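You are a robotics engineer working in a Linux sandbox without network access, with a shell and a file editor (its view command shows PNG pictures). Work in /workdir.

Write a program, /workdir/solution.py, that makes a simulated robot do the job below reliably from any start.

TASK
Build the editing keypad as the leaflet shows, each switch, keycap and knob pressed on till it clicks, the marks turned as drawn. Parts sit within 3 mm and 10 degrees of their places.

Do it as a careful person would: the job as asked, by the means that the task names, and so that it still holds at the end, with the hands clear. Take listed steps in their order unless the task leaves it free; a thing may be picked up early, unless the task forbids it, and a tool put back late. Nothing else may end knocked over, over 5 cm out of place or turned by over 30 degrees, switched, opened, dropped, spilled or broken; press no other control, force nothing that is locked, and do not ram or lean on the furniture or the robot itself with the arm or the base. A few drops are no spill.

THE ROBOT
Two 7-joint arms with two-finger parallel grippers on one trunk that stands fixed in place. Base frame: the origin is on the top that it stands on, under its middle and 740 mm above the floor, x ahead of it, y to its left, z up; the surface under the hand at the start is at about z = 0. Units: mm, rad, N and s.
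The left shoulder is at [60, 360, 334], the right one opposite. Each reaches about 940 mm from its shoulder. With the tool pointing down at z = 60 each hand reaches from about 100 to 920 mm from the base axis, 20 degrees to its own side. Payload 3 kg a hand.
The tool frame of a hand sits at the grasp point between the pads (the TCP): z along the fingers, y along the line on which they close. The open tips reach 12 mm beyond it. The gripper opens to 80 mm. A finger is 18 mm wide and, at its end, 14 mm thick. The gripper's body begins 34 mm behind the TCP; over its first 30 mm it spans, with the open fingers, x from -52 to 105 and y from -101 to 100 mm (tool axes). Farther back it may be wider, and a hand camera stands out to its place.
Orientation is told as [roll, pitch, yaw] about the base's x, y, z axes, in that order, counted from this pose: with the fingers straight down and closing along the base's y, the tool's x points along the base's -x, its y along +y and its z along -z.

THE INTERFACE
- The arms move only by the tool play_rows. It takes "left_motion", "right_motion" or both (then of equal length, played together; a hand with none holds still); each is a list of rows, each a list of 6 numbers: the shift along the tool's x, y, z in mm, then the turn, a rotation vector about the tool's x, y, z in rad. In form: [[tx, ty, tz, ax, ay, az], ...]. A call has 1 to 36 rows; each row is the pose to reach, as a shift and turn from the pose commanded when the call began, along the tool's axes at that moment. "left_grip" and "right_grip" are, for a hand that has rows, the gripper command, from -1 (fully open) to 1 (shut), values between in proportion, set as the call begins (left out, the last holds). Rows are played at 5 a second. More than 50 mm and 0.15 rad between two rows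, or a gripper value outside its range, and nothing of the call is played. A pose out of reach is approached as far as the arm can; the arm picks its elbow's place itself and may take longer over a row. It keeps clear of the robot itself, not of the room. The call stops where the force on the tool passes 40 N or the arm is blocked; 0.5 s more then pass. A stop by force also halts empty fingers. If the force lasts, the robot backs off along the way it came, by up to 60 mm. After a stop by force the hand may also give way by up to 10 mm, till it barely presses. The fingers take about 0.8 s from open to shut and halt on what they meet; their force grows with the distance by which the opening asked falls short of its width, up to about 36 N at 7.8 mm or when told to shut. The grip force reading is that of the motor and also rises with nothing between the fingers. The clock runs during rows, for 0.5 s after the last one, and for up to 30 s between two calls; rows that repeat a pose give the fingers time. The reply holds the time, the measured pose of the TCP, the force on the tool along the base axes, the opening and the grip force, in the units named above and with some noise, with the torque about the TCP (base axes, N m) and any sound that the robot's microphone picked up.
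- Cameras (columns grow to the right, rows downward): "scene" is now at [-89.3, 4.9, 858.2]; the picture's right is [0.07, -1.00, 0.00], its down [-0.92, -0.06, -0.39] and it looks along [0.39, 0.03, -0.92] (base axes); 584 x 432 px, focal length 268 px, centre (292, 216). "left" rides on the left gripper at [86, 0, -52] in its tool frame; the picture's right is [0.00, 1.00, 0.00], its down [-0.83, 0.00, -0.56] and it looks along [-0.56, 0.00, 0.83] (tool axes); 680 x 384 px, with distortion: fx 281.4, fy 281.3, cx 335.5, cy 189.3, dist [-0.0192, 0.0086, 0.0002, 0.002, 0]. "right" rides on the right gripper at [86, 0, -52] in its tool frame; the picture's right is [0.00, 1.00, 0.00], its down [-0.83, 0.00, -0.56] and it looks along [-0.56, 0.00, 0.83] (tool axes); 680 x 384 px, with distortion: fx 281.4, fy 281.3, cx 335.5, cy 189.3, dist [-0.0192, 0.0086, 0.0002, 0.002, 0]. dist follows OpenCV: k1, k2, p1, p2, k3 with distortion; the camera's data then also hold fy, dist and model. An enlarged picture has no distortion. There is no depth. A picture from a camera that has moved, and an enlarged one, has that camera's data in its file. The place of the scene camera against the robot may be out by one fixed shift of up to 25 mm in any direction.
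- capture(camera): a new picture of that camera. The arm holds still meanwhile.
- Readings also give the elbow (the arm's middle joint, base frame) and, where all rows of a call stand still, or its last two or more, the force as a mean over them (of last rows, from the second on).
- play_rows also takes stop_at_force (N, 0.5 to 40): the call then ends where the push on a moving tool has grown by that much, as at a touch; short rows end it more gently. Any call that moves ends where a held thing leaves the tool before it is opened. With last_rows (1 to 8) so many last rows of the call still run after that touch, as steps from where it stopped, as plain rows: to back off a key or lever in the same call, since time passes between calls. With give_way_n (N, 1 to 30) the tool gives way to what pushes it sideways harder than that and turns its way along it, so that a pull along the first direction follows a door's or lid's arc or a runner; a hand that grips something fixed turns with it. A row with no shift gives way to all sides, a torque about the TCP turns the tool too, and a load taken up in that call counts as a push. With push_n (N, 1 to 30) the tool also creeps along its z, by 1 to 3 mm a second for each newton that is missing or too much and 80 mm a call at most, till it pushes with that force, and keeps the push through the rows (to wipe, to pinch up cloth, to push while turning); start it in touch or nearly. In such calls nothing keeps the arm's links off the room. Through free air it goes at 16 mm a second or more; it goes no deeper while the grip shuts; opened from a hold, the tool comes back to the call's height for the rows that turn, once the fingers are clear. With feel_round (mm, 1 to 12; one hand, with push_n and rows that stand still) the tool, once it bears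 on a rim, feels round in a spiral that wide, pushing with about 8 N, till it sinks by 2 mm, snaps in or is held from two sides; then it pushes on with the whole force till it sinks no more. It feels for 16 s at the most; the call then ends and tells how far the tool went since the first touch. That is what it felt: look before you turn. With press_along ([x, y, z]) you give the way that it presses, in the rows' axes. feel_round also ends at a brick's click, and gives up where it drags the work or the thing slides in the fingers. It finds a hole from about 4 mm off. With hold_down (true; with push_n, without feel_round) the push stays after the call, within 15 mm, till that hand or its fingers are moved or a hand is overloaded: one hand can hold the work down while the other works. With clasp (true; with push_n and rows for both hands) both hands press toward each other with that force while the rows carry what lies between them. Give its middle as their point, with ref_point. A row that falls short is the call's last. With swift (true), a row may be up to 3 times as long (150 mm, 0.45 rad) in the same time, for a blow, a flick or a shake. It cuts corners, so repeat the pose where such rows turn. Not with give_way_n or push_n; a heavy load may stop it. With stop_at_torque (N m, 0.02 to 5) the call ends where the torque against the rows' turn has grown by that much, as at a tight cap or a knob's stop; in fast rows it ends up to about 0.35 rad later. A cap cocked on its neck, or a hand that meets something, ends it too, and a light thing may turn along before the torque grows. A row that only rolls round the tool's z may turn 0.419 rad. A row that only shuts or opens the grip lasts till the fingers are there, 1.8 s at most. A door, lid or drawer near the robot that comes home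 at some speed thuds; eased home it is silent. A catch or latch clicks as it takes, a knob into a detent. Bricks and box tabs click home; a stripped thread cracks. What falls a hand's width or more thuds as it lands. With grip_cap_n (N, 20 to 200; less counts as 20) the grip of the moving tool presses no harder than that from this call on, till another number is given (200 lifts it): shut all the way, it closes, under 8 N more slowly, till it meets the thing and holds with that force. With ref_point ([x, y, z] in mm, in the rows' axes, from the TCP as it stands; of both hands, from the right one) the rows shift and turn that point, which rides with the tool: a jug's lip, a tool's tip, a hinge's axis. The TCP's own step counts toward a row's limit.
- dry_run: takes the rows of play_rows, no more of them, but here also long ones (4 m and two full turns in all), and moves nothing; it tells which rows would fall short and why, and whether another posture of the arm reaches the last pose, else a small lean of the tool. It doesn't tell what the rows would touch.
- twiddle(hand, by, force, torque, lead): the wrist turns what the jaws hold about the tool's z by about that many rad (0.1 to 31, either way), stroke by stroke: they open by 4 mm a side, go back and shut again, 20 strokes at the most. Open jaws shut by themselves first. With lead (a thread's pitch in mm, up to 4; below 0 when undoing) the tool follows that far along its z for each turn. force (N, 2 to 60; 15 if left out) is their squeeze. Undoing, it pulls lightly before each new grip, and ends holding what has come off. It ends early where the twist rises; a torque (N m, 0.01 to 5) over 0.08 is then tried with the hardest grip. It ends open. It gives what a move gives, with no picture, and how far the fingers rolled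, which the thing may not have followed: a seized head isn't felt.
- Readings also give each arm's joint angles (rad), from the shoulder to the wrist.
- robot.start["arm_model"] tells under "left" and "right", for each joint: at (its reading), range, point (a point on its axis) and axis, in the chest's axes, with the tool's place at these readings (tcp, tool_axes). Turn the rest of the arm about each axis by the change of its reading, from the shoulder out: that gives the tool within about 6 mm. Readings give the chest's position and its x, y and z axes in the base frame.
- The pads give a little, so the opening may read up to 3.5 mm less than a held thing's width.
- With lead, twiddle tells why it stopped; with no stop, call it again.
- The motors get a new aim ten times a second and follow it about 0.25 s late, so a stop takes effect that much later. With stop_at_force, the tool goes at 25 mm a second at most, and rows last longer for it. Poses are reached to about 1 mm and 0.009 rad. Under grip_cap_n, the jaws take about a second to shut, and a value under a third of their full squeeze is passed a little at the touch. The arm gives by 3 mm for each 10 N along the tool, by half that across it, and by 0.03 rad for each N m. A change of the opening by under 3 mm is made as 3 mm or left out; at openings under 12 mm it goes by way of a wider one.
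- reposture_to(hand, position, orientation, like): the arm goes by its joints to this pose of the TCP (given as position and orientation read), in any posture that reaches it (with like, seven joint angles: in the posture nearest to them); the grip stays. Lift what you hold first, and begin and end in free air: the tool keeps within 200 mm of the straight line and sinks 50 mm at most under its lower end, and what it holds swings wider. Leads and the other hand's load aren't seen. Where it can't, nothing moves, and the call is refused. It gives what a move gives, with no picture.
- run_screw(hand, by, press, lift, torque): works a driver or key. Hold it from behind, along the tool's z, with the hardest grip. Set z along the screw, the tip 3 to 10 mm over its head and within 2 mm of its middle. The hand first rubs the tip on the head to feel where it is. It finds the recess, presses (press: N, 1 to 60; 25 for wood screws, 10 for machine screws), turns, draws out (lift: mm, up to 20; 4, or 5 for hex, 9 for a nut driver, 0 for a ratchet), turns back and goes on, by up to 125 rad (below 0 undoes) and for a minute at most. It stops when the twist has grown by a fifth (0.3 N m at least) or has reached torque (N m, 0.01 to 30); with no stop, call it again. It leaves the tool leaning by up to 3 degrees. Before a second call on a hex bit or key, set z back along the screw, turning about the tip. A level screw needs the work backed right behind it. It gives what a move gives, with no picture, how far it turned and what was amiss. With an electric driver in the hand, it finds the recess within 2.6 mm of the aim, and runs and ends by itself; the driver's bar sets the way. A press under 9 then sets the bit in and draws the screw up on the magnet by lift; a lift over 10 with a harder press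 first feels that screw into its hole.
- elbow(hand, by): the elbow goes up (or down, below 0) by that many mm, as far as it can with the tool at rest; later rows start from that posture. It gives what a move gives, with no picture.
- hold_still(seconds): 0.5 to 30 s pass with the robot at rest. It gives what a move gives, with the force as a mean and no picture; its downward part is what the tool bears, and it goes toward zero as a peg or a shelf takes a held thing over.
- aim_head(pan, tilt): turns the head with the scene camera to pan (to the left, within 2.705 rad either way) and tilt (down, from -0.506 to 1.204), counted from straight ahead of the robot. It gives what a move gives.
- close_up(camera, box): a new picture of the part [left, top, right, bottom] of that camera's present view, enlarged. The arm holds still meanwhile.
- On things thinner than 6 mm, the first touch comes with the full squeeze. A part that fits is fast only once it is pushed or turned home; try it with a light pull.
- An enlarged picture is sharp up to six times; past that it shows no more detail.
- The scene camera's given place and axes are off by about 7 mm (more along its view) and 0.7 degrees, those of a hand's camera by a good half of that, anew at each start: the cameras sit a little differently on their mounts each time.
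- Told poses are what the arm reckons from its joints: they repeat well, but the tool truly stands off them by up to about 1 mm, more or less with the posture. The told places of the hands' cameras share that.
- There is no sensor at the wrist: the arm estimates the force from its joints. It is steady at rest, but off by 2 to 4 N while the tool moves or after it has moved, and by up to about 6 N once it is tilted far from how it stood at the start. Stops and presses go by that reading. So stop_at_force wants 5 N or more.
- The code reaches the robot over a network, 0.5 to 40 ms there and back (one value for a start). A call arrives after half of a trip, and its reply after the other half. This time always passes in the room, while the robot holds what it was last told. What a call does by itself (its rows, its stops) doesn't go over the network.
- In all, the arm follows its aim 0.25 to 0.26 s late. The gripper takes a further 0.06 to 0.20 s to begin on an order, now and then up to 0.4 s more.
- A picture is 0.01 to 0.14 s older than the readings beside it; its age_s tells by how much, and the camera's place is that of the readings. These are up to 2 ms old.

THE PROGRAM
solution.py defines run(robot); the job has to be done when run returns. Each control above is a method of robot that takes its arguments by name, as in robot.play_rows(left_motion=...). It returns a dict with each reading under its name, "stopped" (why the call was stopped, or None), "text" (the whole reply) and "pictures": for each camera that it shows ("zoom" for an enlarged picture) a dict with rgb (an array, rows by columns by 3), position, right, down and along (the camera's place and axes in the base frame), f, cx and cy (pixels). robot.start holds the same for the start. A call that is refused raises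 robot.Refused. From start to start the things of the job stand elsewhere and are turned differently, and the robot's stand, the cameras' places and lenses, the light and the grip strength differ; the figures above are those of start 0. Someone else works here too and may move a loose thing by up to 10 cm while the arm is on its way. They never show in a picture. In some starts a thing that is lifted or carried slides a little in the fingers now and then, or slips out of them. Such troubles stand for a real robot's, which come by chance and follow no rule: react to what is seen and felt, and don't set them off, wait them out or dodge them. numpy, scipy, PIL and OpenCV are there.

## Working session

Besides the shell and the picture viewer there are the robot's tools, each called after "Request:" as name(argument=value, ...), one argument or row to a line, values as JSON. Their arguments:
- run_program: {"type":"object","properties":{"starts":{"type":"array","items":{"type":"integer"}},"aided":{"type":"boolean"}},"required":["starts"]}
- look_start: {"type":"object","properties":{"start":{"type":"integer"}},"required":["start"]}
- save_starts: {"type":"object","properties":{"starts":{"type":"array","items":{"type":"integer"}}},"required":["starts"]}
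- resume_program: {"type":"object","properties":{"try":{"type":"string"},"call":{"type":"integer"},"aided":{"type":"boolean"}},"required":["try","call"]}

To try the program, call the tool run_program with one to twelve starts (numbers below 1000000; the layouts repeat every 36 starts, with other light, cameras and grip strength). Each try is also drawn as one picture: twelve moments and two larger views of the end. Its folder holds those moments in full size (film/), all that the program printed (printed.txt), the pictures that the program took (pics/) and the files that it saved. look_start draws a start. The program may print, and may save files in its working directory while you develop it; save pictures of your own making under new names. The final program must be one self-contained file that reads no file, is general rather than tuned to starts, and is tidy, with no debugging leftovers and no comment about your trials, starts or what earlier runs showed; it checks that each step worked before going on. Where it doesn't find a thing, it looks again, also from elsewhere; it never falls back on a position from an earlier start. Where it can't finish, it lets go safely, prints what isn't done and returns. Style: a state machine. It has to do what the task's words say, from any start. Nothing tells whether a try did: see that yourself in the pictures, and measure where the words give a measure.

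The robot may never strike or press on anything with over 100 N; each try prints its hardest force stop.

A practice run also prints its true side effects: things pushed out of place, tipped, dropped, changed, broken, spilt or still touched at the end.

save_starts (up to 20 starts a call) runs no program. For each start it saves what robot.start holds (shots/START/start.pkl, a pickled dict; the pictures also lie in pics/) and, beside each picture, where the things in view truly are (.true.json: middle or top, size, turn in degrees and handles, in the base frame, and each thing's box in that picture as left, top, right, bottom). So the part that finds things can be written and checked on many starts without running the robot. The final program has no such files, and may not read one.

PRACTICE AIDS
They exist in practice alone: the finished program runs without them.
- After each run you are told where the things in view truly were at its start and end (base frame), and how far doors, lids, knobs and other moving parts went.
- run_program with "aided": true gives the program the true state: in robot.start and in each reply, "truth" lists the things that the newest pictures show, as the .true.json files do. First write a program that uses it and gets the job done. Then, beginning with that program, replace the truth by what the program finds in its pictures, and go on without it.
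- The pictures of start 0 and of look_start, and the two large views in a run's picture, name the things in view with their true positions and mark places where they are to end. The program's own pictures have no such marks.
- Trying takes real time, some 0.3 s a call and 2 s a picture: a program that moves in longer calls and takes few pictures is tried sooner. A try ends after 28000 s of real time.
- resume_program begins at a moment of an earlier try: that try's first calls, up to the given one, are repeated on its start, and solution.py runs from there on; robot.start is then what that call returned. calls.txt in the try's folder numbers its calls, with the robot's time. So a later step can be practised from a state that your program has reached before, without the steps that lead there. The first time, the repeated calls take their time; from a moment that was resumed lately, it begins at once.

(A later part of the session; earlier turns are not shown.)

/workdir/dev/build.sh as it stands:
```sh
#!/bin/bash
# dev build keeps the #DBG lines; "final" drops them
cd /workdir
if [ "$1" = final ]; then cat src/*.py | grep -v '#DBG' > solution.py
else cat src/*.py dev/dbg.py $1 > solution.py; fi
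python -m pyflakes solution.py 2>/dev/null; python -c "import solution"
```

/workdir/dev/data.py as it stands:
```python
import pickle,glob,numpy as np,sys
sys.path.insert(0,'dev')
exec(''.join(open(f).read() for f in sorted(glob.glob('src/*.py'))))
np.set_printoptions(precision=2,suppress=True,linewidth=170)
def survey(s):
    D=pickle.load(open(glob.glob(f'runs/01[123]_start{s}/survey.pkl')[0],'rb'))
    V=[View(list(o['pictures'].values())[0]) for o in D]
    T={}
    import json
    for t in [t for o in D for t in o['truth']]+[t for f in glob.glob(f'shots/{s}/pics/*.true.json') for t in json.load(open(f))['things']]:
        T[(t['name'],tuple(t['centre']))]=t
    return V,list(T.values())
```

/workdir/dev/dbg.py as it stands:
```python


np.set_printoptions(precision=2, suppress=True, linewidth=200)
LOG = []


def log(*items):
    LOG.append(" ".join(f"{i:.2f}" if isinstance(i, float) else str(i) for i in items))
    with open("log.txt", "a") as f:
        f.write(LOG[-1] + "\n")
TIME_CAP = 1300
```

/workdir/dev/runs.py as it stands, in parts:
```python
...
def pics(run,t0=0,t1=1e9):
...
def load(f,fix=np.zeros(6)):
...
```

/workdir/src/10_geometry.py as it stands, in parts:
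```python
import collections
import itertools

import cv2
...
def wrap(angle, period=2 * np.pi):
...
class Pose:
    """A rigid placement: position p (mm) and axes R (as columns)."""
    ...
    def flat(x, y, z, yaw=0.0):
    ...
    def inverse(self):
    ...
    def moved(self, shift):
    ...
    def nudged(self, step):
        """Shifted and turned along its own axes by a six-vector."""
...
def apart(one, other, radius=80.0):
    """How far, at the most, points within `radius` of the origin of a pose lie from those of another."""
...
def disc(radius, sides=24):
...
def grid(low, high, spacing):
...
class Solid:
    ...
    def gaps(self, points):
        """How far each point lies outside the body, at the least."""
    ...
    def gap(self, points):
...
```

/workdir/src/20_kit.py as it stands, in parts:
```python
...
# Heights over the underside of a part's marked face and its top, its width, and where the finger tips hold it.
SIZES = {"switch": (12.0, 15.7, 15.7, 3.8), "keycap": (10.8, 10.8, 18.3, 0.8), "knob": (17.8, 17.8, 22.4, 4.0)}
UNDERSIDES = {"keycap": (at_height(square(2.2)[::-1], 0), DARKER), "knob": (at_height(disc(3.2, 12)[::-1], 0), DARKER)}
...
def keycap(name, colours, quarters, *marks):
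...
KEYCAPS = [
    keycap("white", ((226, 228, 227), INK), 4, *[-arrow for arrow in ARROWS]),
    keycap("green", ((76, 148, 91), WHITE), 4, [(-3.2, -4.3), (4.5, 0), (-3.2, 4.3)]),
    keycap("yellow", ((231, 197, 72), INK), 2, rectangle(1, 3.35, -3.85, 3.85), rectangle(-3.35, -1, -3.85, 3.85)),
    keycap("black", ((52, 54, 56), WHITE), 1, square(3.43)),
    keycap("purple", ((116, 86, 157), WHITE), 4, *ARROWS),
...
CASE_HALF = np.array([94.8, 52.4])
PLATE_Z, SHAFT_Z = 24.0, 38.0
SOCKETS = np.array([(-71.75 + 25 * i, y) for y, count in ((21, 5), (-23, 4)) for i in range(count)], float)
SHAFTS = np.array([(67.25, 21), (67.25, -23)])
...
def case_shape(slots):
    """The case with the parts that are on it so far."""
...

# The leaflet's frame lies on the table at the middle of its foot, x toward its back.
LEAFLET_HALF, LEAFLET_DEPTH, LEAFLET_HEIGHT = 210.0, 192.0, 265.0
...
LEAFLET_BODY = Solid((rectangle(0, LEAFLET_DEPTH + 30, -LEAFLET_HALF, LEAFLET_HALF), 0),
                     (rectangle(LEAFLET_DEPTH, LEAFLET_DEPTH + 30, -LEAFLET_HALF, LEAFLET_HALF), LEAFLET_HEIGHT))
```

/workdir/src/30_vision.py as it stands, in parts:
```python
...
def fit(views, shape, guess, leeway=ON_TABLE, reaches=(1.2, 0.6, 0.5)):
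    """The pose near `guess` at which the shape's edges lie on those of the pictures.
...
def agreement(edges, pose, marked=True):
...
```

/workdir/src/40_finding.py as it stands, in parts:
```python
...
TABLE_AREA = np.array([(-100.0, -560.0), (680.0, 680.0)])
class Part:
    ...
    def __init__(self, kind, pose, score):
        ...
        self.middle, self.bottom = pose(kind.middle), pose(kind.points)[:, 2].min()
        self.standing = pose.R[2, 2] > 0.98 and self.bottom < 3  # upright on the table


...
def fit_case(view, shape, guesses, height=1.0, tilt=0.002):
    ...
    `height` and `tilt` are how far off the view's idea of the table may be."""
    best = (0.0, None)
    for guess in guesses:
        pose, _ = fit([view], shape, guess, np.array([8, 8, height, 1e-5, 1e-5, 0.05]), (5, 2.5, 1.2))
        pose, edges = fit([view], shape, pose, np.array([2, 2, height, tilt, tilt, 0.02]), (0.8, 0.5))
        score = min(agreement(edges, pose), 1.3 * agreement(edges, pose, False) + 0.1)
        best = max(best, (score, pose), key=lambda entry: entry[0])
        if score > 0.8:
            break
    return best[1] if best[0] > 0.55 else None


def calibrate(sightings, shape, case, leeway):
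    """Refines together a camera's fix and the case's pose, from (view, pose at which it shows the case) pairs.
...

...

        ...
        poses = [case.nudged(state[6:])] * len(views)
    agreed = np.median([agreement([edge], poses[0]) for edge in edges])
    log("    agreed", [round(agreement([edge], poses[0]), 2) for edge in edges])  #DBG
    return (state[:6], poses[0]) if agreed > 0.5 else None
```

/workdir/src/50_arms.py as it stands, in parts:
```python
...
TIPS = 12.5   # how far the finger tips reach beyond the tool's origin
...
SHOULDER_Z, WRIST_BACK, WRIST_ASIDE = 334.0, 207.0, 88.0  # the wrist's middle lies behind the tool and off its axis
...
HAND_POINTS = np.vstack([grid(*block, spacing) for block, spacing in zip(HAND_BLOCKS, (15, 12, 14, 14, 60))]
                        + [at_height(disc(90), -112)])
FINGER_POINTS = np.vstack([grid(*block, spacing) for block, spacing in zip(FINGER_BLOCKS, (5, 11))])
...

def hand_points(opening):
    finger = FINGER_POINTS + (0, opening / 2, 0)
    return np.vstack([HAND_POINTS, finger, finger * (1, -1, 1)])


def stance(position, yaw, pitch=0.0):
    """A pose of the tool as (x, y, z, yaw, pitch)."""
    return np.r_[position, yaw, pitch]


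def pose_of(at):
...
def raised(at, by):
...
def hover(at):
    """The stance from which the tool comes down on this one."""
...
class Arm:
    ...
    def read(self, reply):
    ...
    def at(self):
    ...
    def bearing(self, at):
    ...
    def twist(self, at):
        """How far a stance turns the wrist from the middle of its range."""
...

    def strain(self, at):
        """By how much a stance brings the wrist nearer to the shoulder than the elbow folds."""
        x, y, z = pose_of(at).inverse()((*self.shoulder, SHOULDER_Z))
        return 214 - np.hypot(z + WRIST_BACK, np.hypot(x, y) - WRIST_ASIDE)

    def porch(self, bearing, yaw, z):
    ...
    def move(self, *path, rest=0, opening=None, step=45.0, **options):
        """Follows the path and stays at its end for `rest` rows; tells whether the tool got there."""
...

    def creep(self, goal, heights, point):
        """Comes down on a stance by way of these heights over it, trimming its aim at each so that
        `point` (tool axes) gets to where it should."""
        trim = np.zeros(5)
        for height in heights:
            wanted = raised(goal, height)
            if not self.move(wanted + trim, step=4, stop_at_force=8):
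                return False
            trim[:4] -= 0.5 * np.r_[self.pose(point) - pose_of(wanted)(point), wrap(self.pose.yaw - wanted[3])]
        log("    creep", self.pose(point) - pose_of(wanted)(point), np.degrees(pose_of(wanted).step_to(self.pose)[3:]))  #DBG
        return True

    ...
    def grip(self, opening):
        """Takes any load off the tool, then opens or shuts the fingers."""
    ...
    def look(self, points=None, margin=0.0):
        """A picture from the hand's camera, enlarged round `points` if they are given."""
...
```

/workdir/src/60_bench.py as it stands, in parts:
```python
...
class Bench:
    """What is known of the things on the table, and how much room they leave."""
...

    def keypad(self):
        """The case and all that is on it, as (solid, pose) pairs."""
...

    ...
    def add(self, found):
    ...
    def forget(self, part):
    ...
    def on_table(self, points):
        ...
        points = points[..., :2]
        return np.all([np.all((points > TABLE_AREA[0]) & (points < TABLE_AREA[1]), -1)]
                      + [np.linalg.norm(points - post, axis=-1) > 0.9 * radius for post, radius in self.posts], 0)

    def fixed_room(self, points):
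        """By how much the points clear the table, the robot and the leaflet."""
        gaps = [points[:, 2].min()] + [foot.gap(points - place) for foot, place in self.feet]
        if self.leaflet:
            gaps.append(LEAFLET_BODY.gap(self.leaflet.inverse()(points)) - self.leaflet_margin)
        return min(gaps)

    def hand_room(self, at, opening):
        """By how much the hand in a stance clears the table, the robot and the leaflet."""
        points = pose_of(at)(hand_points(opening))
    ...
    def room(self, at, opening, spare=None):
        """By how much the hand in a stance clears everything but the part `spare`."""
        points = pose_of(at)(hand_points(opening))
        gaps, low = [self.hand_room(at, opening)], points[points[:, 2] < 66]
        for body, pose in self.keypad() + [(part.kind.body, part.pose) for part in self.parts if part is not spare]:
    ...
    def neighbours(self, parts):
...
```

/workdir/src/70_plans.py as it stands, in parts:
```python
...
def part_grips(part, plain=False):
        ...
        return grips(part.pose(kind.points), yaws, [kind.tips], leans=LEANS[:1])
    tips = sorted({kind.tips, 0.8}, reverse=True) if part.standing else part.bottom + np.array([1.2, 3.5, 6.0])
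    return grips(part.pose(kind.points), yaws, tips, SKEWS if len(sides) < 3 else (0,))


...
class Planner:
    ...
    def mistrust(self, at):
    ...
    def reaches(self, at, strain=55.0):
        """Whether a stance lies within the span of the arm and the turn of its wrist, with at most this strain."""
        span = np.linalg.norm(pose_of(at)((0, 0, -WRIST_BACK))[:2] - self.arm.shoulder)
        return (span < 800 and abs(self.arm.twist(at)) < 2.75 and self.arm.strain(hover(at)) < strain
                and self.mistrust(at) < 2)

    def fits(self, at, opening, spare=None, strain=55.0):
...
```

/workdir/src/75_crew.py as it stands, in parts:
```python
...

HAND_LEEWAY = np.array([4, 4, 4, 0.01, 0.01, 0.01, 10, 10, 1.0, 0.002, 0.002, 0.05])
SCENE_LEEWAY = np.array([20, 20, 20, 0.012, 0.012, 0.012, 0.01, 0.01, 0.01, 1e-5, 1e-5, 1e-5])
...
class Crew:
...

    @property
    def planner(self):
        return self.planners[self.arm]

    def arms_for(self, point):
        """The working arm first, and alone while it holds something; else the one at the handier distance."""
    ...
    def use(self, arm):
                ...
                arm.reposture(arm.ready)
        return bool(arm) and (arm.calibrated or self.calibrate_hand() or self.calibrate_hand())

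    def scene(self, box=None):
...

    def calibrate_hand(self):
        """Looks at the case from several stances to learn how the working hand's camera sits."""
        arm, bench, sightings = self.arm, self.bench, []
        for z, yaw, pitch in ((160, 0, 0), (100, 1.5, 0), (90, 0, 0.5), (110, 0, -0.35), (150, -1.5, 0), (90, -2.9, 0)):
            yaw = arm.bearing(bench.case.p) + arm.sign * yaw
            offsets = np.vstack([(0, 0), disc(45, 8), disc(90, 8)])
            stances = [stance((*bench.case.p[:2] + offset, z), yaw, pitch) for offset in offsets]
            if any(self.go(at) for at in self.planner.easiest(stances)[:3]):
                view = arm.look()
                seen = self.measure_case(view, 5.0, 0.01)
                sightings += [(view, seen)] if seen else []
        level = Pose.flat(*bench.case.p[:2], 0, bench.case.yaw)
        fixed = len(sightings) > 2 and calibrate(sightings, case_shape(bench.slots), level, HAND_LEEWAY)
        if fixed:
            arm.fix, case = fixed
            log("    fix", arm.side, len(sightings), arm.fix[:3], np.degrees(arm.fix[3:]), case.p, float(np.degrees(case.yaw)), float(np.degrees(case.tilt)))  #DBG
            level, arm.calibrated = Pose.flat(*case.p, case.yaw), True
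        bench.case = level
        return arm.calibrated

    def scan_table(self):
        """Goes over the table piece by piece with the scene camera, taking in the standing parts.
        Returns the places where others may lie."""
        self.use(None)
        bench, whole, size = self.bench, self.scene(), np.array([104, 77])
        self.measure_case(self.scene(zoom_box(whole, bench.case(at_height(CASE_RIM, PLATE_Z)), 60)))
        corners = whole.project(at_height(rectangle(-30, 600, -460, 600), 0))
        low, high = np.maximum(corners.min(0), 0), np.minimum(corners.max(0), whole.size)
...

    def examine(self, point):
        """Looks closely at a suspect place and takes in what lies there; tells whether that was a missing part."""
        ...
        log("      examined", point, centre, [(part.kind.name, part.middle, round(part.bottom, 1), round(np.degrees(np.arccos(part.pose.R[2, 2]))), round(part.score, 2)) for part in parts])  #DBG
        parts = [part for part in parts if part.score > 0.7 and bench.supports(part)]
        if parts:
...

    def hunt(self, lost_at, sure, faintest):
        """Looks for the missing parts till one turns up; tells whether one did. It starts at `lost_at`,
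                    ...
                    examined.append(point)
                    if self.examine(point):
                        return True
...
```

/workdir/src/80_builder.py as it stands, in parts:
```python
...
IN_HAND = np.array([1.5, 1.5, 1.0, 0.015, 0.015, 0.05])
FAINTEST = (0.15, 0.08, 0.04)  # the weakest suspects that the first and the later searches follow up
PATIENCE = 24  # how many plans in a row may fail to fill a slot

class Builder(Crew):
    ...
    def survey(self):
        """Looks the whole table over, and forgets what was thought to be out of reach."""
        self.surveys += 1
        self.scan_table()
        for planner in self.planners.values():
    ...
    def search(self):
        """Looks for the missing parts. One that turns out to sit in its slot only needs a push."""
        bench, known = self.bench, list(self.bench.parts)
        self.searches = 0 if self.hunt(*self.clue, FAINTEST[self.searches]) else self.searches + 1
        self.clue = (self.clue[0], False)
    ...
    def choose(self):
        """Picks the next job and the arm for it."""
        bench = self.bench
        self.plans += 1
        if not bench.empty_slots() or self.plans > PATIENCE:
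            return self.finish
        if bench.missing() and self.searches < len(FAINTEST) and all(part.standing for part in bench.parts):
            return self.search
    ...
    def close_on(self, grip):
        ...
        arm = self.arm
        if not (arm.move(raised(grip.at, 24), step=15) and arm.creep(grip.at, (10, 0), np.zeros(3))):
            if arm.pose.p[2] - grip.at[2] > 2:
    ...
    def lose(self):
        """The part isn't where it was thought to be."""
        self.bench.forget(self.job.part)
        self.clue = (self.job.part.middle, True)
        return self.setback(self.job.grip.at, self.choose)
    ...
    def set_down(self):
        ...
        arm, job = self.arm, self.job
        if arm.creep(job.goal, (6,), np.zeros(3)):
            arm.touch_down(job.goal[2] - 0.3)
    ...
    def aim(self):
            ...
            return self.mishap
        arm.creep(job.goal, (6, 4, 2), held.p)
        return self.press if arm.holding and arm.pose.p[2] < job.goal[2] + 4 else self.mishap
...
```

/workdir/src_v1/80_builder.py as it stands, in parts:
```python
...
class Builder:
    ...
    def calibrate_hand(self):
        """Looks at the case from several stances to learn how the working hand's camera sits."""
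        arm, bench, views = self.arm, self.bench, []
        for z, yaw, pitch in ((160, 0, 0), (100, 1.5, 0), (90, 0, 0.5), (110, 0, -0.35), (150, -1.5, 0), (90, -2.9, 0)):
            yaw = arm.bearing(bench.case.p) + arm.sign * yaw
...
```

View /tmp/m.png

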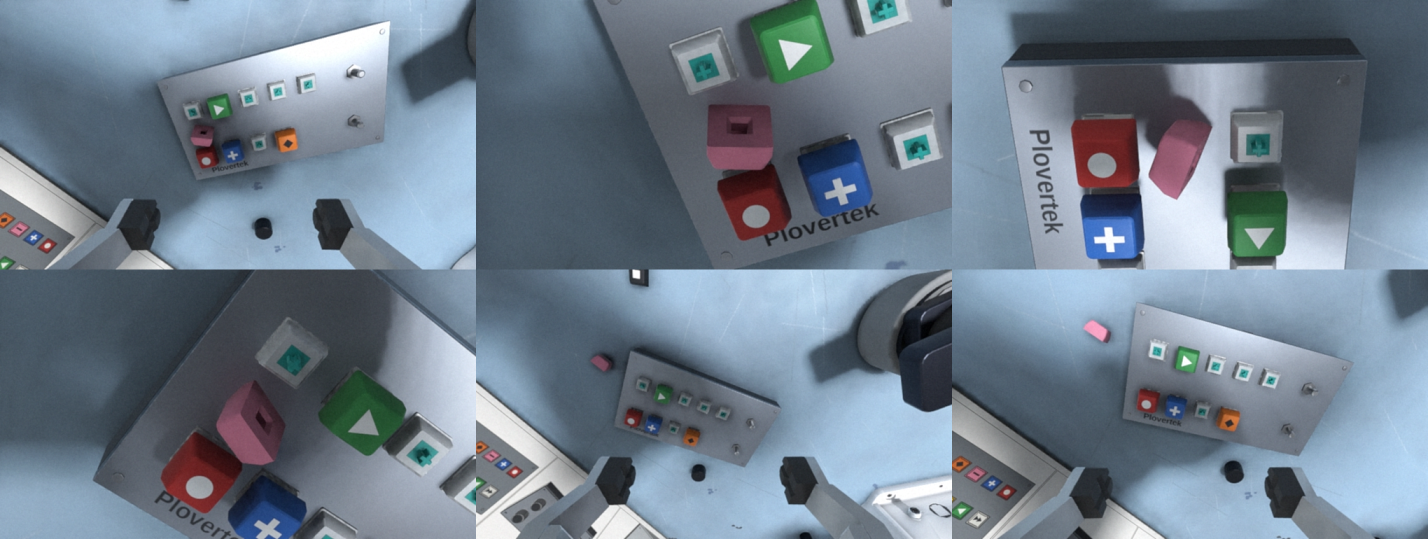

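```bash
cd /workdir && cat > /tmp/e.py <<'E'
import sys; sys.path.insert(0,'dev'); from ed import sub
sub('20_','"switch": (12.0, 15.7, 15.7, 3.8)','"switch": (12.0, 15.7, 15.7, 3.3)')
sub('20_','''# The leaflet's frame lies on the table at the middle of its foot, x toward its back.''','''# The leaflet's frame lies on the table at the middle of its foot, x toward its back, where the wall is.''')
# --- the case: off by one socket
sub('40_','''    best = (0.0, None)
    for guess in guesses:
        pose, _ = fit([view], shape, guess, np.array([8, 8, height, 1e-5, 1e-5, 0.05]), (5, 2.5, 1.2))
        pose, edges = fit([view], shape, pose, np.array([2, 2, height, tilt, tilt, 0.02]), (0.8, 0.5))
        score = min(agreement(edges, pose), 1.3 * agreement(edges, pose, False) + 0.1)
        best = max(best, (score, pose), key=lambda entry: entry[0])
        if score > 0.8:
            break
    return best[1] if best[0] > 0.55 else None
''','''    def better(best, guess):
        if best[0] > 0.88:
            return best
        pose, _ = fit([view], shape, guess, np.array([8, 8, height, 1e-5, 1e-5, 0.05]), (5, 2.5, 1.2))
        pose, edges = fit([view], shape, pose, np.array([2, 2, height, tilt, tilt, 0.02]), (0.8, 0.5))
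        score = min(agreement(edges, pose), 1.3 * agreement(edges, pose, False) + 0.1)
        return (score, pose) if score > best[0] + 0.05 else best

    best = functools.reduce(better, guesses, (0.5, None))
    # The rows of sockets also match fairly well when they are off by one.
    shifted = [best[1] @ Pose((way * SOCKET_PITCH, 0, 0)) for way in (-1, 1) if best[1]]
    return functools.reduce(better, shifted, best)[1]
''')
sub('10_','import collections\n','import collections\nimport functools\n')
sub('20_','''PLATE_Z, SHAFT_Z = 24.0, 38.0
SOCKETS = np.array([(-71.75 + 25 * i, y)''','''PLATE_Z, SHAFT_Z, SOCKET_PITCH = 24.0, 38.0, 25.0
SOCKETS = np.array([(-71.75 + SOCKET_PITCH * i, y)''')
sub('40_','''    agreed = np.median([agreement([edge], poses[0]) for edge in edges])
''','''    agreed = np.mean([agreement([edge], poses[0]) for edge in edges])
''')
sub('40_','if agreed > 0.5 else None','if agreed > 0.55 else None')
sub('75_','HAND_LEEWAY = np.array([4, 4, 4,','HAND_LEEWAY = np.array([4, 4, 7,')
s=open('src/75_crew.py').read()
a=s.index('    def calibrate_hand(self):'); b=s.index('    def scan_table(self):')
s=s[:a]+'''    def calibrate_hand(self):
        """Looks at the case from several stances to learn how the working hand's camera sits.
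        What the first pass over the pictures has learnt helps the second to find the case in all of them."""
        arm, bench, views = self.arm, self.bench, []
        for z, yaw, pitch in ((160, 0, 0), (100, 1.5, 0), (90, 0, 0.5), (110, 0, -0.35), (150, -1.5, 0), (90, -2.9, 0)):
            yaw = arm.bearing(bench.case.p) + arm.sign * yaw
            offsets = np.vstack([(0, 0), disc(45, 8), disc(90, 8)])
            stances = [stance((*bench.case.p[:2] + offset, z), yaw, pitch) for offset in offsets]
            if any(self.go(at) for at in self.planner.easiest(stances)[:3]):
                views.append(arm.look())
        case = bench.case
        for scatter in (60, 6):
            sightings = [(view, self.measure_case(view, 5.0, 0.01)) for view in views]
            sightings = [(view, seen) for view, seen in sightings if seen]
            if len(sightings) > 2:
                case = min((seen for _, seen in sightings), key=lambda one: sum(apart(one, seen) for _, seen in sightings))
                sightings = [(view, seen) for view, seen in sightings if apart(case, seen) < scatter]
            level = Pose.flat(*case.p[:2], 0, case.yaw)
            fixed = len(sightings) > 2 and calibrate(sightings, case_shape(bench.slots), level, HAND_LEEWAY)
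            arm.fix, case = fixed or (arm.fix, level)
            log("    fix", arm.side, len(sightings), arm.fix[:3], np.degrees(arm.fix[3:]), case.p, float(np.degrees(case.yaw)), float(np.degrees(case.tilt)), bool(fixed))  #DBG
            bench.case, arm.calibrated = Pose.flat(*case.p, case.yaw), bool(fixed)
            for view in views:
                view.camera = view.told.nudged(arm.fix)
        return arm.calibrated

'''+s[b:]
open('src/75_crew.py','w').write(s)
sub('75_','''        return bool(arm) and (arm.calibrated or self.calibrate_hand() or self.calibrate_hand())
''','''        return bool(arm) and (arm.calibrated or self.calibrate_hand() or self.calibrate_hand())
''')
sub('75_','''        arm, bench, views = self.arm, self.bench, []
        for z''','''        arm, bench, views = self.arm, self.bench, []
        for z''')
# --- room: wall, sweep
sub('50_','''def hand_points(opening):
    finger = FINGER_POINTS + (0, opening / 2, 0)
    return np.vstack([HAND_POINTS, finger, finger * (1, -1, 1)])
''','''def hand_points(opening):
    finger = FINGER_POINTS + (0, opening / 2, 0)
    return np.vstack([HAND_POINTS, finger, finger * (1, -1, 1)])


def gap_points(opening):
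    """Points that fill the space which the fingers sweep as they shut."""
    return grid((-9, -opening / 2, -9), (9, opening / 2, TIPS), 6)
''')
sub('60_','''        """By how much the hand in a stance clears everything but the part `spare`."""
        points = pose_of(at)(hand_points(opening))
''','''        """By how much the hand in a stance clears everything. With a part to `spare`, that doesn't count,
        and there has to be nothing else between the fingers."""
        points = pose_of(at)(np.vstack([hand_points(opening)] + [gap_points(opening)] * bool(spare)))
''')
sub('60_','''            gaps.append(LEAFLET_BODY.gap(self.leaflet.inverse()(points)) - self.leaflet_margin)
''','''            gaps.append(LEAFLET_BODY.gap(self.leaflet.inverse()(points)) - self.leaflet_margin)
            gaps.append(self.wall - points[:, 0].max() - self.leaflet_margin)
''')
sub('60_','''        return np.all([np.all((points > TABLE_AREA[0]) & (points < TABLE_AREA[1]), -1)]
''','''        return np.all([np.all((points > TABLE_AREA[0]) & (points < (self.wall - 20, TABLE_AREA[1, 1])), -1)]
''')
sub('60_','''    def keypad(self):''','''    @property
    def wall(self):
        return self.leaflet.p[0] + LEAFLET_DEPTH if self.leaflet else TABLE_AREA[1, 0]

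    def keypad(self):''')
sub('60_','clear the table, the robot and the leaflet."""','clear the table, the robot, the leaflet and the wall."""')
sub('60_','clears the table, the robot and the leaflet."""','clears the fixed things."""')
# --- reach
sub('50_','''    def strain(self, at):
        """By how much a stance brings the wrist nearer to the shoulder than the elbow folds."""
        x, y, z = pose_of(at).inverse()((*self.shoulder, SHOULDER_Z))
        return 214 - np.hypot(z + WRIST_BACK, np.hypot(x, y) - WRIST_ASIDE)
''','''    def wrist(self, at):
        """Where a stance puts the middle of the wrist, counted from the shoulder."""
        tool = pose_of(at).moved(-np.r_[self.shoulder, SHOULDER_Z])
        inward = tool.inverse().p[:2]
        return tool((*WRIST_ASIDE * inward / np.linalg.norm(inward), -WRIST_BACK))

    def strain(self, at):
        """By how much a stance brings the wrist nearer to the shoulder than the elbow folds."""
        return 214 - np.linalg.norm(self.wrist(at))
''')
sub('70_','''        """Whether a stance lies within the span of the arm and the turn of its wrist, with at most this strain."""
        span = np.linalg.norm(pose_of(at)((0, 0, -WRIST_BACK))[:2] - self.arm.shoulder)
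        return (span < 800 and abs(self.arm.twist(at)) < 2.75 and self.arm.strain(hover(at)) < strain
                and self.mistrust(at) < 2)
''','''        """Whether a stance lies within the span of the arm and the turn of its wrist, with at most this strain,
        and keeps the forearm well over the bench."""
        wrist = self.arm.wrist(at)
        return (np.linalg.norm(wrist) < 700 - 70 * abs(at[4]) and wrist[2] + SHOULDER_Z > 105
                and abs(self.arm.twist(at)) < 2.75 and self.arm.strain(hover(at)) < strain and self.mistrust(at) < 2)
''')
sub('70_','''    tips = sorted({kind.tips, 0.8}, reverse=True) if part.standing else part.bottom + np.array([1.2, 3.5, 6.0])
    return grips(part.pose(kind.points), yaws, tips, SKEWS if len(sides) < 3 else (0,))
''','''    points = part.pose(kind.points)
    tips = {kind.tips, 0.8} if part.standing else np.arange(part.bottom + 1.2, points[:, 2].max() - 6, 2.5)
    return grips(points, yaws, sorted(tips, reverse=part.standing), SKEWS if len(sides) < 3 else (0,))
''')
sub('40_','self.standing = pose.R[2, 2] > 0.98 and self.bottom < 3  #','self.standing = bool(pose.R[2, 2] > 0.98 and self.bottom < 3)  #')
# --- creep till it is there
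sub('50_','''        `point` (tool axes) gets to where it should."""
        trim = np.zeros(5)
        for height in heights:
            wanted = raised(goal, height)
            if not self.move(wanted + trim, step=4, stop_at_force=8):
                return False
            trim[:4] -= 0.5 * np.r_[self.pose(point) - pose_of(wanted)(point), wrap(self.pose.yaw - wanted[3])]
''','''        `point` (tool axes) gets to where it should. The last step is repeated if it ends too far off."""
        trim = np.zeros(5)
        for height in (*heights, *heights[-1:] * 3):
            wanted = raised(goal, height)
            if not self.move(wanted + trim, step=4, stop_at_force=8):
                return False
            miss = self.pose(point) - pose_of(wanted)(point)
            trim[:4] -= 0.5 * np.r_[miss, wrap(self.pose.yaw - wanted[3])]
            if height == heights[-1] and np.all(np.abs(miss) < tolerance):
                break
''')
sub('50_','def creep(self, goal, heights, point):','def creep(self, goal, heights, tolerance, point=np.zeros(3)):')
sub('80_','arm.creep(grip.at, (10, 0), np.zeros(3))','arm.creep(grip.at, (10, 0), (1.2, 1.2, 0.5))')
sub('80_','arm.creep(job.goal, (6,), np.zeros(3))','arm.creep(job.goal, (6,), 3.0)')
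sub('80_','arm.creep(job.goal, (6, 4, 2), held.p)','arm.creep(job.goal, (6, 4, 2), (0.45, 0.45, 1.0), held.p)')
# --- stale records
sub('80_','''        """The part isn't where it was thought to be."""
        self.bench.forget(self.job.part)
''','''        """The part isn't where it was thought to be, and the ones next to it may have been moved as well."""
        for part in [self.job.part] + self.bench.neighbours([self.job.part]):
            self.bench.forget(part)
''')
sub('80_','''        """Looks the whole table over, and forgets what was thought to be out of reach."""
        self.surveys += 1
''','''        """Looks the whole table over, and forgets what was thought to be there or to be out of reach."""
        self.surveys, self.searches, self.bench.parts = self.surveys + 1, 0, []
''')
sub('80_','''FAINTEST = (0.15, 0.08, 0.04)  # the weakest suspects that the first and the later searches follow up
''','''# For the first and the later searches: the faintest suspect that is followed up, and the poorest fit that is believed.
STANDARDS = ((0.15, 0.7), (0.08, 0.6), (0.04, 0.48))
''')
sub('80_','self.hunt(*self.clue, FAINTEST[self.searches])','self.hunt(*self.clue, *STANDARDS[self.searches])')
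sub('80_','len(FAINTEST)','len(STANDARDS)')
sub('80_','''        bench, known = self.bench, list(self.bench.parts)
''','''        bench = self.bench
        if self.searches:
            bench.parts = [part for part in bench.parts if np.linalg.norm(part.middle - self.clue[0]) > 120]
        known = list(bench.parts)
''')
sub('75_','def hunt(self, lost_at, sure, faintest):','def hunt(self, lost_at, sure, faintest, poorest):')
sub('75_','if self.examine(point):','if self.examine(point, poorest):')
sub('75_','def examine(self, point):','def examine(self, point, poorest):')
sub('75_','part.score > 0.7 and bench.supports','part.score > poorest and bench.supports')
E
python /tmp/e.py; dev/build.sh; grep -n "def search" -A18 src/80_builder.py
```

```text
77:    def search(self):
78-        """Looks for the missing parts. One that turns out to sit in its slot only needs a push."""
79-        bench = self.bench
80-        if self.searches:
81-            bench.parts = [part for part in bench.parts if np.linalg.norm(part.middle - self.clue[0]) > 120]
82-        known = list(bench.parts)
83-        self.searches = 0 if self.hunt(*self.clue, *STANDARDS[self.searches]) else self.searches + 1
84-        self.clue = (self.clue[0], False)
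85-        self.fresh = [part for part in bench.parts if part not in known]
86-        for part, slot in itertools.product(self.fresh, bench.empty_slots()):
87-            if bench.sits_in(part, slot):
88-                bench.parts.remove(part)
89-                for arm in self.arms_for(part.middle):
90-                    for goal in self.planners[arm].over_slot(slot, bench.case):
91-                        if self.use(arm) and self.go(goal):
92-                            self.job = Job(part, Grip(goal, part.kind.width), goal, slot)
93-                            return self.push_home
94-        return self.choose
95-
```

```bash
cd /workdir && cat > /tmp/e.py <<'E'
import sys; sys.path.insert(0,'dev'); from ed import sub
sub('80_','''        bench = self.bench
        if self.searches:
            bench.parts = [part for part in bench.parts if np.linalg.norm(part.middle - self.clue[0]) > 120]
        known = list(bench.parts)
''','''        bench, known = self.bench, list(self.bench.parts)
''')
sub('60_','''    def add(self, found):
        self.parts = found + [part for part in self.parts
                              if all(np.linalg.norm(part.middle - new.middle) > 14 for new in found)]
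''','''    def add(self, found):
        """Takes in new sightings. They replace what was known at their places, and of the same keycap."""
        def outdates(new, old):
            return np.linalg.norm(old.middle - new.middle) < 14 or new.kind is old.kind and new.kind in KEYCAPS

        self.parts = found + [old for old in self.parts if not any(outdates(new, old) for new in found)]
''')
E
python /tmp/e.py; dev/build.sh dev/x_drop.py; cat > /tmp/cal.py <<'E'
exec(open('/workdir/dev/runs.py').read())
import time
def log(*a): print(*a)
run='027_start40'
P=[f for f in pics(run,7,45) if 'scene' not in f and load(f).camera.p[2]<500]
print(P)
c=Crew.__new__(Crew); c.bench=Bench([np.array([60,360.]),np.array([60,-360.])]); c.bench.case=Pose.flat(291.66,206.67,0,np.radians(-92.7))
class A:
    side='left';sign=1;fix=np.zeros(6)
    def bearing(s,p): return 0
    def look(s): return load(P.pop(0))
c.arm=A(); c.go=lambda at:True
class Pl:
    def easiest(s,x): return x
c.planners={c.arm:Pl()}
t=time.time(); c.calibrate_hand(); print(time.time()-t)
E
python /tmp/cal.py
```

```text
['runs/027_start40/pics/013_left.png', 'runs/027_start40/pics/016_left.png', 'runs/027_start40/pics/020_left.png', 'runs/027_start40/pics/023_left.png', 'runs/027_start40/pics/027_left.png', 'runs/027_start40/pics/031_left.png', 'runs/027_start40/pics/035_zoom.png']
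    case [293.03 193.8   11.25] -92.70817679011519 [  1.37 -12.87  11.25]
    case [294.22 184.73  11.25] -92.55735377612751 [ 1.19 -9.07 -0.01]
    case [297.67 190.56  13.76] -92.57814020768741 [3.45 5.82 2.52]
    case [302.38 196.11  12.26] -92.56405048993065 [ 4.71  5.56 -1.51]
    agreed [0.91, 0.97, 0.92, 0.9]
    fix left 4 [ 0.09  0.52 12.89] [ 0.32 -0.02 -0.02] [298.53 190.1    0.64] -92.59250478617187 0.018184207550786518 True
    case [298.55 190.16   0.53] -92.70314101958371 [ 0.02  0.05 -0.11]
    case [298.42 189.9    0.97] -92.66904551167056 [-0.13 -0.26  0.44]
    case [298.33 190.08   0.78] -92.5642403578924 [-0.09  0.18 -0.19]
    case [298.78 189.62   0.44] -92.81831808125578 [ 0.45 -0.45 -0.34]
    case [298.79 190.33   1.11] -92.52662725853911 [0.01 0.7  0.67]
    case [298.96 189.76   1.32] -92.6140312726956 [ 0.17 -0.56  0.21]
    agreed [0.89, 0.98, 0.92, 0.77, 0.88, 0.93]
    fix left 6 [ 0.02  0.6  12.84] [ 0.31 -0.01 -0.03] [298.54 190.03   0.9 ] -92.57467014496021 0.027269328622088196 True
3.8993782997131348
```

```bash
cd /workdir && for L in "np.array([8,8,20,0.01,0.01,0.01,10,10,1.0,0.002,0.002,0.05])" "np.array([8,8,20,0.01,0.01,0.01,10,10,0.3,0.002,0.002,0.05])" "np.array([8,8,20,0.03,0.03,0.03,10,10,3,0.002,0.002,0.05])"; do sed "s/^run=/HAND_LEEWAY=$L\nrun=/" /tmp/cal.py > /tmp/cal2.py; python /tmp/cal2.py | grep "fix\|agreed" | tail -2; done
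```

```text
    agreed [0.89, 0.98, 0.9, 0.74, 0.88, 0.92]
    fix left 6 [ 0.03  0.58 12.9 ] [ 0.31 -0.01 -0.02] [298.54 190.03   0.85] -92.57910826984745 0.026383808794988896 True
    agreed [0.88, 0.97, 0.78, 0.49, 0.87, 0.91]
    fix left 6 [ 0.4   0.31 13.42] [ 0.35 -0.13  0.08] [298.48 190.19   0.13] -92.69670071667093 0.023326123963756922 True
    agreed [0.88, 0.99, 0.96, 0.97, 0.88, 0.93]
    fix left 6 [-0.11  0.89 12.6 ] [ 0.33  0.03 -0.09] [298.57 189.94   1.32] -92.51430740608617 0.024343626794114066 True
```

Request:
run_program(
  starts=[12,40,43,51,53,54,55],
)

```text
start 12: the program ran to its end; ended at 1718 s after 1566 calls; force stops 1, the hardest at 40 N; side effects: none; picture: runs/028_start12/film.png
truly, at the start (base frame, mm): keypad case middle [139.0, 194.0, 19.0], turned -111.0 degrees; key switch middle [355.0, 394.0, 8.0], turned -64.0 degrees; white keycap middle [397.0, -143.0, 5.0], turned -11.0 degrees; green keycap middle [272.0, -66.0, 5.0], turned 52.0 degrees; black keycap middle [206.0, -58.0, 5.0], turned -129.0 degrees; purple keycap middle [186.0, -162.0, 5.0], turned 115.0 degrees; red keycap middle [257.0, -130.0, 5.0], turned -42.0 degrees; blue keycap middle [269.0, 114.0, 5.0], turned 66.0 degrees; pink keycap middle [36.0, -117.0, 5.0], turned -104.0 degrees; orange keycap middle [5.0, 90.0, 5.0], turned 42.0 degrees; knurled knob middle [296.0, 235.0, 9.0], turned -18.0 degrees; knurled knob middle [349.0, 190.0, 9.0], turned -149.0 degrees; leaflet middle [497.0, 145.0, 133.0], turned -90.0 degrees
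truly, at the end (base frame, mm): keypad case middle [199.0, 129.0, 19.0], turned -115.0 degrees; white keycap middle [249.0, 185.0, 36.0], turned -115.0 degrees; key switch middle [198.0, 181.0, 27.0], turned 155.0 degrees; green keycap middle [238.0, 162.0, 36.0], turned -115.0 degrees; key switch middle [217.0, 117.0, 27.0], turned 155.0 degrees; yellow keycap middle [227.0, 140.0, 36.0], turned 65.0 degrees; key switch middle [227.0, 140.0, 27.0], turned 155.0 degrees; black keycap middle [217.0, 117.0, 36.0], turned -115.0 degrees; purple keycap middle [206.0, 94.0, 36.0], turned -115.0 degrees; key switch middle [188.0, 158.0, 27.0], turned -25.0 degrees; red keycap middle [209.0, 204.0, 36.0], turned -25.0 degrees; key switch middle [177.0, 136.0, 27.0], turned -115.0 degrees; blue keycap middle [198.0, 181.0, 36.0], turned 65.0 degrees; pink keycap middle [188.0, 158.0, 36.0], turned 65.0 degrees; key switch middle [206.0, 94.0, 27.0], turned 155.0 degrees; orange keycap middle [177.0, 136.0, 36.0], turned -115.0 degrees
The keypad is built.

start 40: the program ran to its end; ended at 1984 s after 1736 calls; force stops 1, the hardest at 40 N; side effects: none; picture: runs/028_start40/film.png
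truly, at the start (base frame, mm): keypad case middle [299.0, 189.0, 19.0], turned -93.0 degrees; knurled knob middle [502.0, -61.0, 9.0], turned 119.0 degrees; leaflet middle [591.0, 232.0, 133.0], turned -88.0 degrees
truly, at the end (base frame, mm): keypad case middle [303.0, 190.0, 19.0], turned -95.0 degrees; white keycap middle [330.0, 260.0, 36.0], turned -94.0 degrees; key switch middle [326.0, 211.0, 27.0], turned 175.0 degrees; green keycap middle [328.0, 236.0, 36.0], turned -95.0 degrees; key switch middle [330.0, 260.0, 27.0], turned -95.0 degrees; red keycap middle [286.0, 264.0, 36.0], turned -95.0 degrees; key switch middle [324.0, 186.0, 27.0], turned -5.0 degrees; blue keycap middle [284.0, 239.0, 36.0], turned 85.0 degrees; key switch middle [321.0, 161.0, 27.0], turned -95.0 degrees; pink keycap middle [282.0, 214.0, 36.0], turned 85.0 degrees; knurled knob middle [99.0, 460.0, 9.0], turned -65.0 degrees; knurled knob middle [318.0, 122.0, 35.0], turned -27.0 degrees; leaflet middle [591.0, 232.0, 133.0], turned -88.0 degrees
Not done: knob 2

start 43: the program ran to its end; ended at 1462 s after 1323 calls; force stops 1, the hardest at 40 N; side effects: none; picture: runs/028_start43/film.png
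truly, at the start (base frame, mm): keypad case middle [228.0, 258.0, 19.0], turned -112.0 degrees; white keycap middle [415.0, 184.0, 5.0], turned -178.0 degrees; green keycap middle [538.0, -72.0, 5.0], turned 160.0 degrees; yellow keycap middle [389.0, 307.0, 5.0], turned 118.0 degrees; key switch middle [462.0, 165.0, 8.0], turned 138.0 degrees; black keycap middle [351.0, 155.0, 5.0], turned 45.0 degrees; purple keycap middle [62.0, 125.0, 5.0], turned 167.0 degrees; red keycap middle [423.0, -46.0, 5.0], turned 37.0 degrees; key switch middle [461.0, 398.0, 8.0], turned 79.0 degrees; blue keycap middle [378.0, 68.0, 5.0], turned 24.0 degrees; key switch middle [419.0, 495.0, 8.0], turned -133.0 degrees; pink keycap middle [386.0, 113.0, 5.0], turned -133.0 degrees; key switch middle [420.0, 456.0, 8.0], turned -164.0 degrees; orange keycap middle [202.0, -172.0, 5.0], turned 168.0 degrees; knurled knob middle [316.0, 95.0, 9.0], turned 80.0 degrees; knurled knob middle [351.0, -42.0, 9.0], turned 29.0 degrees
truly, at the end (base frame, mm): keypad case middle [266.0, 168.0, 19.0], turned -76.0 degrees; white keycap middle [269.0, 243.0, 36.0], turned -76.0 degrees; green keycap middle [275.0, 218.0, 36.0], turned -76.0 degrees; yellow keycap middle [281.0, 194.0, 36.0], turned 104.0 degrees; key switch middle [244.0, 159.0, 27.0], turned -76.0 degrees; black keycap middle [287.0, 170.0, 36.0], turned 104.0 degrees; purple keycap middle [293.0, 145.0, 36.0], turned -76.0 degrees; red keycap middle [226.0, 232.0, 36.0], turned 14.0 degrees; blue keycap middle [232.0, 208.0, 36.0], turned 14.0 degrees; pink keycap middle [238.0, 183.0, 36.0], turned -76.0 degrees; key switch middle [293.0, 145.0, 27.0], turned -76.0 degrees; orange keycap middle [244.0, 159.0, 36.0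], turned -166.0 degrees; knurled knob middle [302.0, 108.0, 35.0], turned 82.0 degrees; knurled knob middle [259.0, 97.0, 35.0], turned 39.0 degrees
The keypad is built.

start 51: the program ran to its end; ended at 2222 s after 1955 calls; force stops 13, the hardest at 78 N; side effects: none; picture: runs/028_start51/film.png
truly, at the start (base frame, mm): keypad case middle [302.0, 64.0, 19.0], turned -105.0 degrees; white keycap middle [396.0, -256.0, 5.0], turned 31.0 degrees; red keycap middle [417.0, -150.0, 5.0], turned 160.0 degrees; pink keycap middle [171.0, -268.0, 5.0], turned 55.0 degrees; knurled knob middle [441.0, 280.0, 9.0], turned -120.0 degrees; knurled knob middle [252.0, -80.0, 9.0], turned -136.0 degrees; leaflet middle [547.0, 36.0, 133.0], turned -88.0 degrees; first aid cabinet door middle [535.0, 99.0, 790.0], turned to 0.0 degrees (shut 0.0, open 105.0)
truly, at the end (base frame, mm): keypad case middle [303.0, 63.0, 19.0], turned -105.0 degrees; key switch middle [322.0, 55.0, 27.0], turned 165.0 degrees; green keycap middle [109.0, -50.0, 5.0], turned -80.0 degrees; key switch middle [329.0, 79.0, 27.0], turned -15.0 degrees; key switch middle [316.0, 31.0, 27.0], turned -15.0 degrees; key switch middle [321.0, -66.0, 8.0], turned 76.0 degrees; blue keycap middle [196.0, 48.0, 5.0], turned 115.0 degrees; key switch middle [335.0, 103.0, 27.0], turned 75.0 degrees; key switch middle [342.0, 128.0, 27.0], turned 165.0 degrees; knurled knob middle [441.0, 280.0, 9.0], turned -120.0 degrees; knurled knob middle [252.0, -80.0, 9.0], turned -136.0 degrees
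truly, parts that move: first aid cabinet door turns from 0 (shut) to 105 (open) degrees: 0 at the start, 0 to 0 on the way, 0 at the end
Not done: switch 8, switch 9, white keycap, green keycap, yellow keycap, black keycap, purple keycap, red keycap, blue keycap, pink keycap, orange keycap, knob 1, knob 2

start 53: the program ran to its end; ended at 1016 s after 1004 calls; force stops 1, the hardest at 40 N; side effects: none; picture: runs/028_start53/film.png
truly, at the start (base frame, mm): keypad case middle [225.0, 112.0, 19.0], turned -86.0 degrees; white keycap middle [361.0, 199.0, 5.0], turned -138.0 degrees; key switch middle [68.0, 164.0, 8.0], turned -168.0 degrees; green keycap middle [324.0, -85.0, 5.0], turned -147.0 degrees; yellow keycap middle [301.0, -136.0, 5.0], turned -69.0 degrees; black keycap middle [464.0, -65.0, 5.0], turned -9.0 degrees; purple keycap middle [339.0, 53.0, 5.0], turned -171.0 degrees; key switch middle [516.0, 401.0, 8.0], turned 93.0 degrees; red keycap middle [430.0, 40.0, 5.0], turned 64.0 degrees; blue keycap middle [207.0, -226.0, 5.0], turned 88.0 degrees; pink keycap middle [385.0, -106.0, 5.0], turned 93.0 degrees; orange keycap middle [298.0, -213.0, 5.0], turned 8.0 degrees; knurled knob middle [185.0, 330.0, 9.0], turned -135.0 degrees; knurled knob middle [346.0, -147.0, 9.0], turned -96.0 degrees; leaflet middle [595.0, 90.0, 133.0], turned -89.0 degrees
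truly, at the end (base frame, mm): keypad case middle [234.0, 105.0, 19.0], turned -88.0 degrees; key switch middle [211.0, 102.0, 27.0], turned 2.0 degrees; white keycap middle [253.0, 178.0, 36.0], turned -88.0 degrees; key switch middle [254.0, 153.0, 27.0], turned -178.0 degrees; green keycap middle [254.0, 153.0, 36.0], turned -88.0 degrees; key switch middle [255.0, 103.0, 27.0], turned 2.0 degrees; yellow keycap middle [255.0, 128.0, 36.0], turned -89.0 degrees; black keycap middle [255.0, 103.0, 36.0], turned -89.0 degrees; purple keycap middle [256.0, 78.0, 36.0], turned -89.0 degrees; key switch middle [211.0, 126.0, 27.0], turned -178.0 degrees; red keycap middle [209.0, 176.0, 36.0], turned 1.0 degrees; key switch middle [255.0, 128.0, 27.0], turned 2.0 degrees; blue keycap middle [210.0, 151.0, 36.0], turned 92.0 degrees; key switch middle [210.0, 151.0, 27.0], turned 2.0 degrees; pink keycap middle [211.0, 126.0, 36.0], turned 92.0 degrees; key switch middle [256.0, 78.0, 27.0], turned -88.0 degrees
The keypad is built.

start 54: the program ran to its end; ended at 1742 s after 1752 calls; force stops 1, the hardest at 40 N; side effects: none; picture: runs/028_start54/film.png
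truly, at the start (base frame, mm): keypad case middle [152.0, 163.0, 19.0], turned 9.0 degrees; key switch middle [456.0, 356.0, 8.0], turned 81.0 degrees; green keycap middle [436.0, 240.0, 5.0], turned 18.0 degrees; yellow keycap middle [221.0, 30.0, 5.0], turned 90.0 degrees; black keycap middle [399.0, 112.0, 5.0], turned -173.0 degrees; key switch middle [498.0, 432.0, 8.0], turned 32.0 degrees; red keycap middle [322.0, -14.0, 5.0], turned 2.0 degrees; pink keycap middle [259.0, 21.0, 5.0], turned -174.0 degrees; orange keycap middle [148.0, -113.0, 5.0], turned 1.0 degrees; knurled knob middle [249.0, -64.0, 9.0], turned 35.0 degrees; leaflet middle [586.0, 98.0, 133.0], turned -92.0 degrees
truly, at the end (base frame, mm): keypad case middle [195.0, 138.0, 19.0], turned 5.0 degrees; key switch middle [122.0, 153.0, 27.0], turned -85.0 degrees; white keycap middle [122.0, 153.0, 36.0], turned 5.0 degrees; green keycap middle [129.0, 256.0, 5.0], turned -75.0 degrees; key switch middle [197.0, 159.0, 27.0], turned 94.0 degrees; yellow keycap middle [172.0, 157.0, 36.0], turned 4.0 degrees; key switch middle [147.0, 155.0, 27.0], turned 95.0 degrees; black keycap middle [197.0, 159.0, 36.0], turned -176.0 degrees; purple keycap middle [222.0, 161.0, 36.0], turned 5.0 degrees; red keycap middle [126.0, 109.0, 36.0], turned 5.0 degrees; key switch middle [222.0, 161.0, 27.0], turned 5.0 degrees; blue keycap middle [150.0, 111.0, 36.0], turned -175.0 degrees; key switch middle [126.0, 109.0, 27.0], turned -175.0 degrees; pink keycap middle [175.0, 113.0, 36.0], turned -175.0 degrees; key switch middle [172.0, 157.0, 27.0], turned 94.0 degrees; knurled knob middle [213.0, 494.0, 9.0], turned 124.0 degrees
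Not done: green keycap, knob 1, knob 2

start 55: the program ran to its end; ended at 1260 s after 1216 calls; force stops 2, the hardest at 40 N; side effects: none; picture: runs/028_start55/film.png
truly, at the start (base frame, mm): keypad case middle [284.0, 177.0, 19.0], turned -82.0 degrees; white keycap middle [456.0, 71.0, 5.0], turned 0.0 degrees; green keycap middle [418.0, -166.0, 5.0], turned -167.0 degrees; key switch middle [445.0, 318.0, 8.0], turned -24.0 degrees; yellow keycap middle [383.0, 131.0, 5.0], turned 32.0 degrees; key switch middle [426.0, 446.0, 8.0], turned -155.0 degrees; black keycap middle [286.0, -12.0, 5.0], turned -51.0 degrees; key switch middle [474.0, 525.0, 8.0], turned 96.0 degrees; purple keycap middle [374.0, 209.0, 5.0], turned -7.0 degrees; red keycap middle [189.0, 80.0, 5.0], turned 51.0 degrees; blue keycap middle [171.0, 225.0, 5.0], turned 127.0 degrees; key switch middle [396.0, 274.0, 8.0], turned -108.0 degrees; pink keycap middle [402.0, -55.0, 5.0], turned 46.0 degrees; key switch middle [430.0, 208.0, 8.0], turned -108.0 degrees; orange keycap middle [319.0, 329.0, 5.0], turned 84.0 degrees; knurled knob middle [225.0, 330.0, 9.0], turned 117.0 degrees
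truly, at the end (base frame, mm): keypad case middle [284.0, 172.0, 19.0], turned -83.0 degrees; white keycap middle [296.0, 246.0, 36.0], turned -83.0 degrees; green keycap middle [299.0, 222.0, 36.0], turned -83.0 degrees; yellow keycap middle [302.0, 197.0, 36.0], turned 97.0 degrees; black keycap middle [305.0, 172.0, 36.0], turned -83.0 degrees; purple keycap middle [308.0, 147.0, 36.0], turned -83.0 degrees; red keycap middle [252.0, 241.0, 36.0], turned 7.0 degrees; blue keycap middle [255.0, 216.0, 36.0], turned 97.0 degrees; key switch middle [308.0, 147.0, 27.0], turned -173.0 degrees; pink keycap middle [258.0, 191.0, 36.0], turned 97.0 degrees; key switch middle [305.0, 172.0, 27.0], turned -173.0 degrees; orange keycap middle [261.0, 166.0, 36.0], turned 97.0 degrees; knurled knob middle [270.0, 103.0, 35.0], turned 41.0 degrees; knurled knob middle [313.0, 108.0, 35.0], turned 137.0 degrees
The keypad is built.
```

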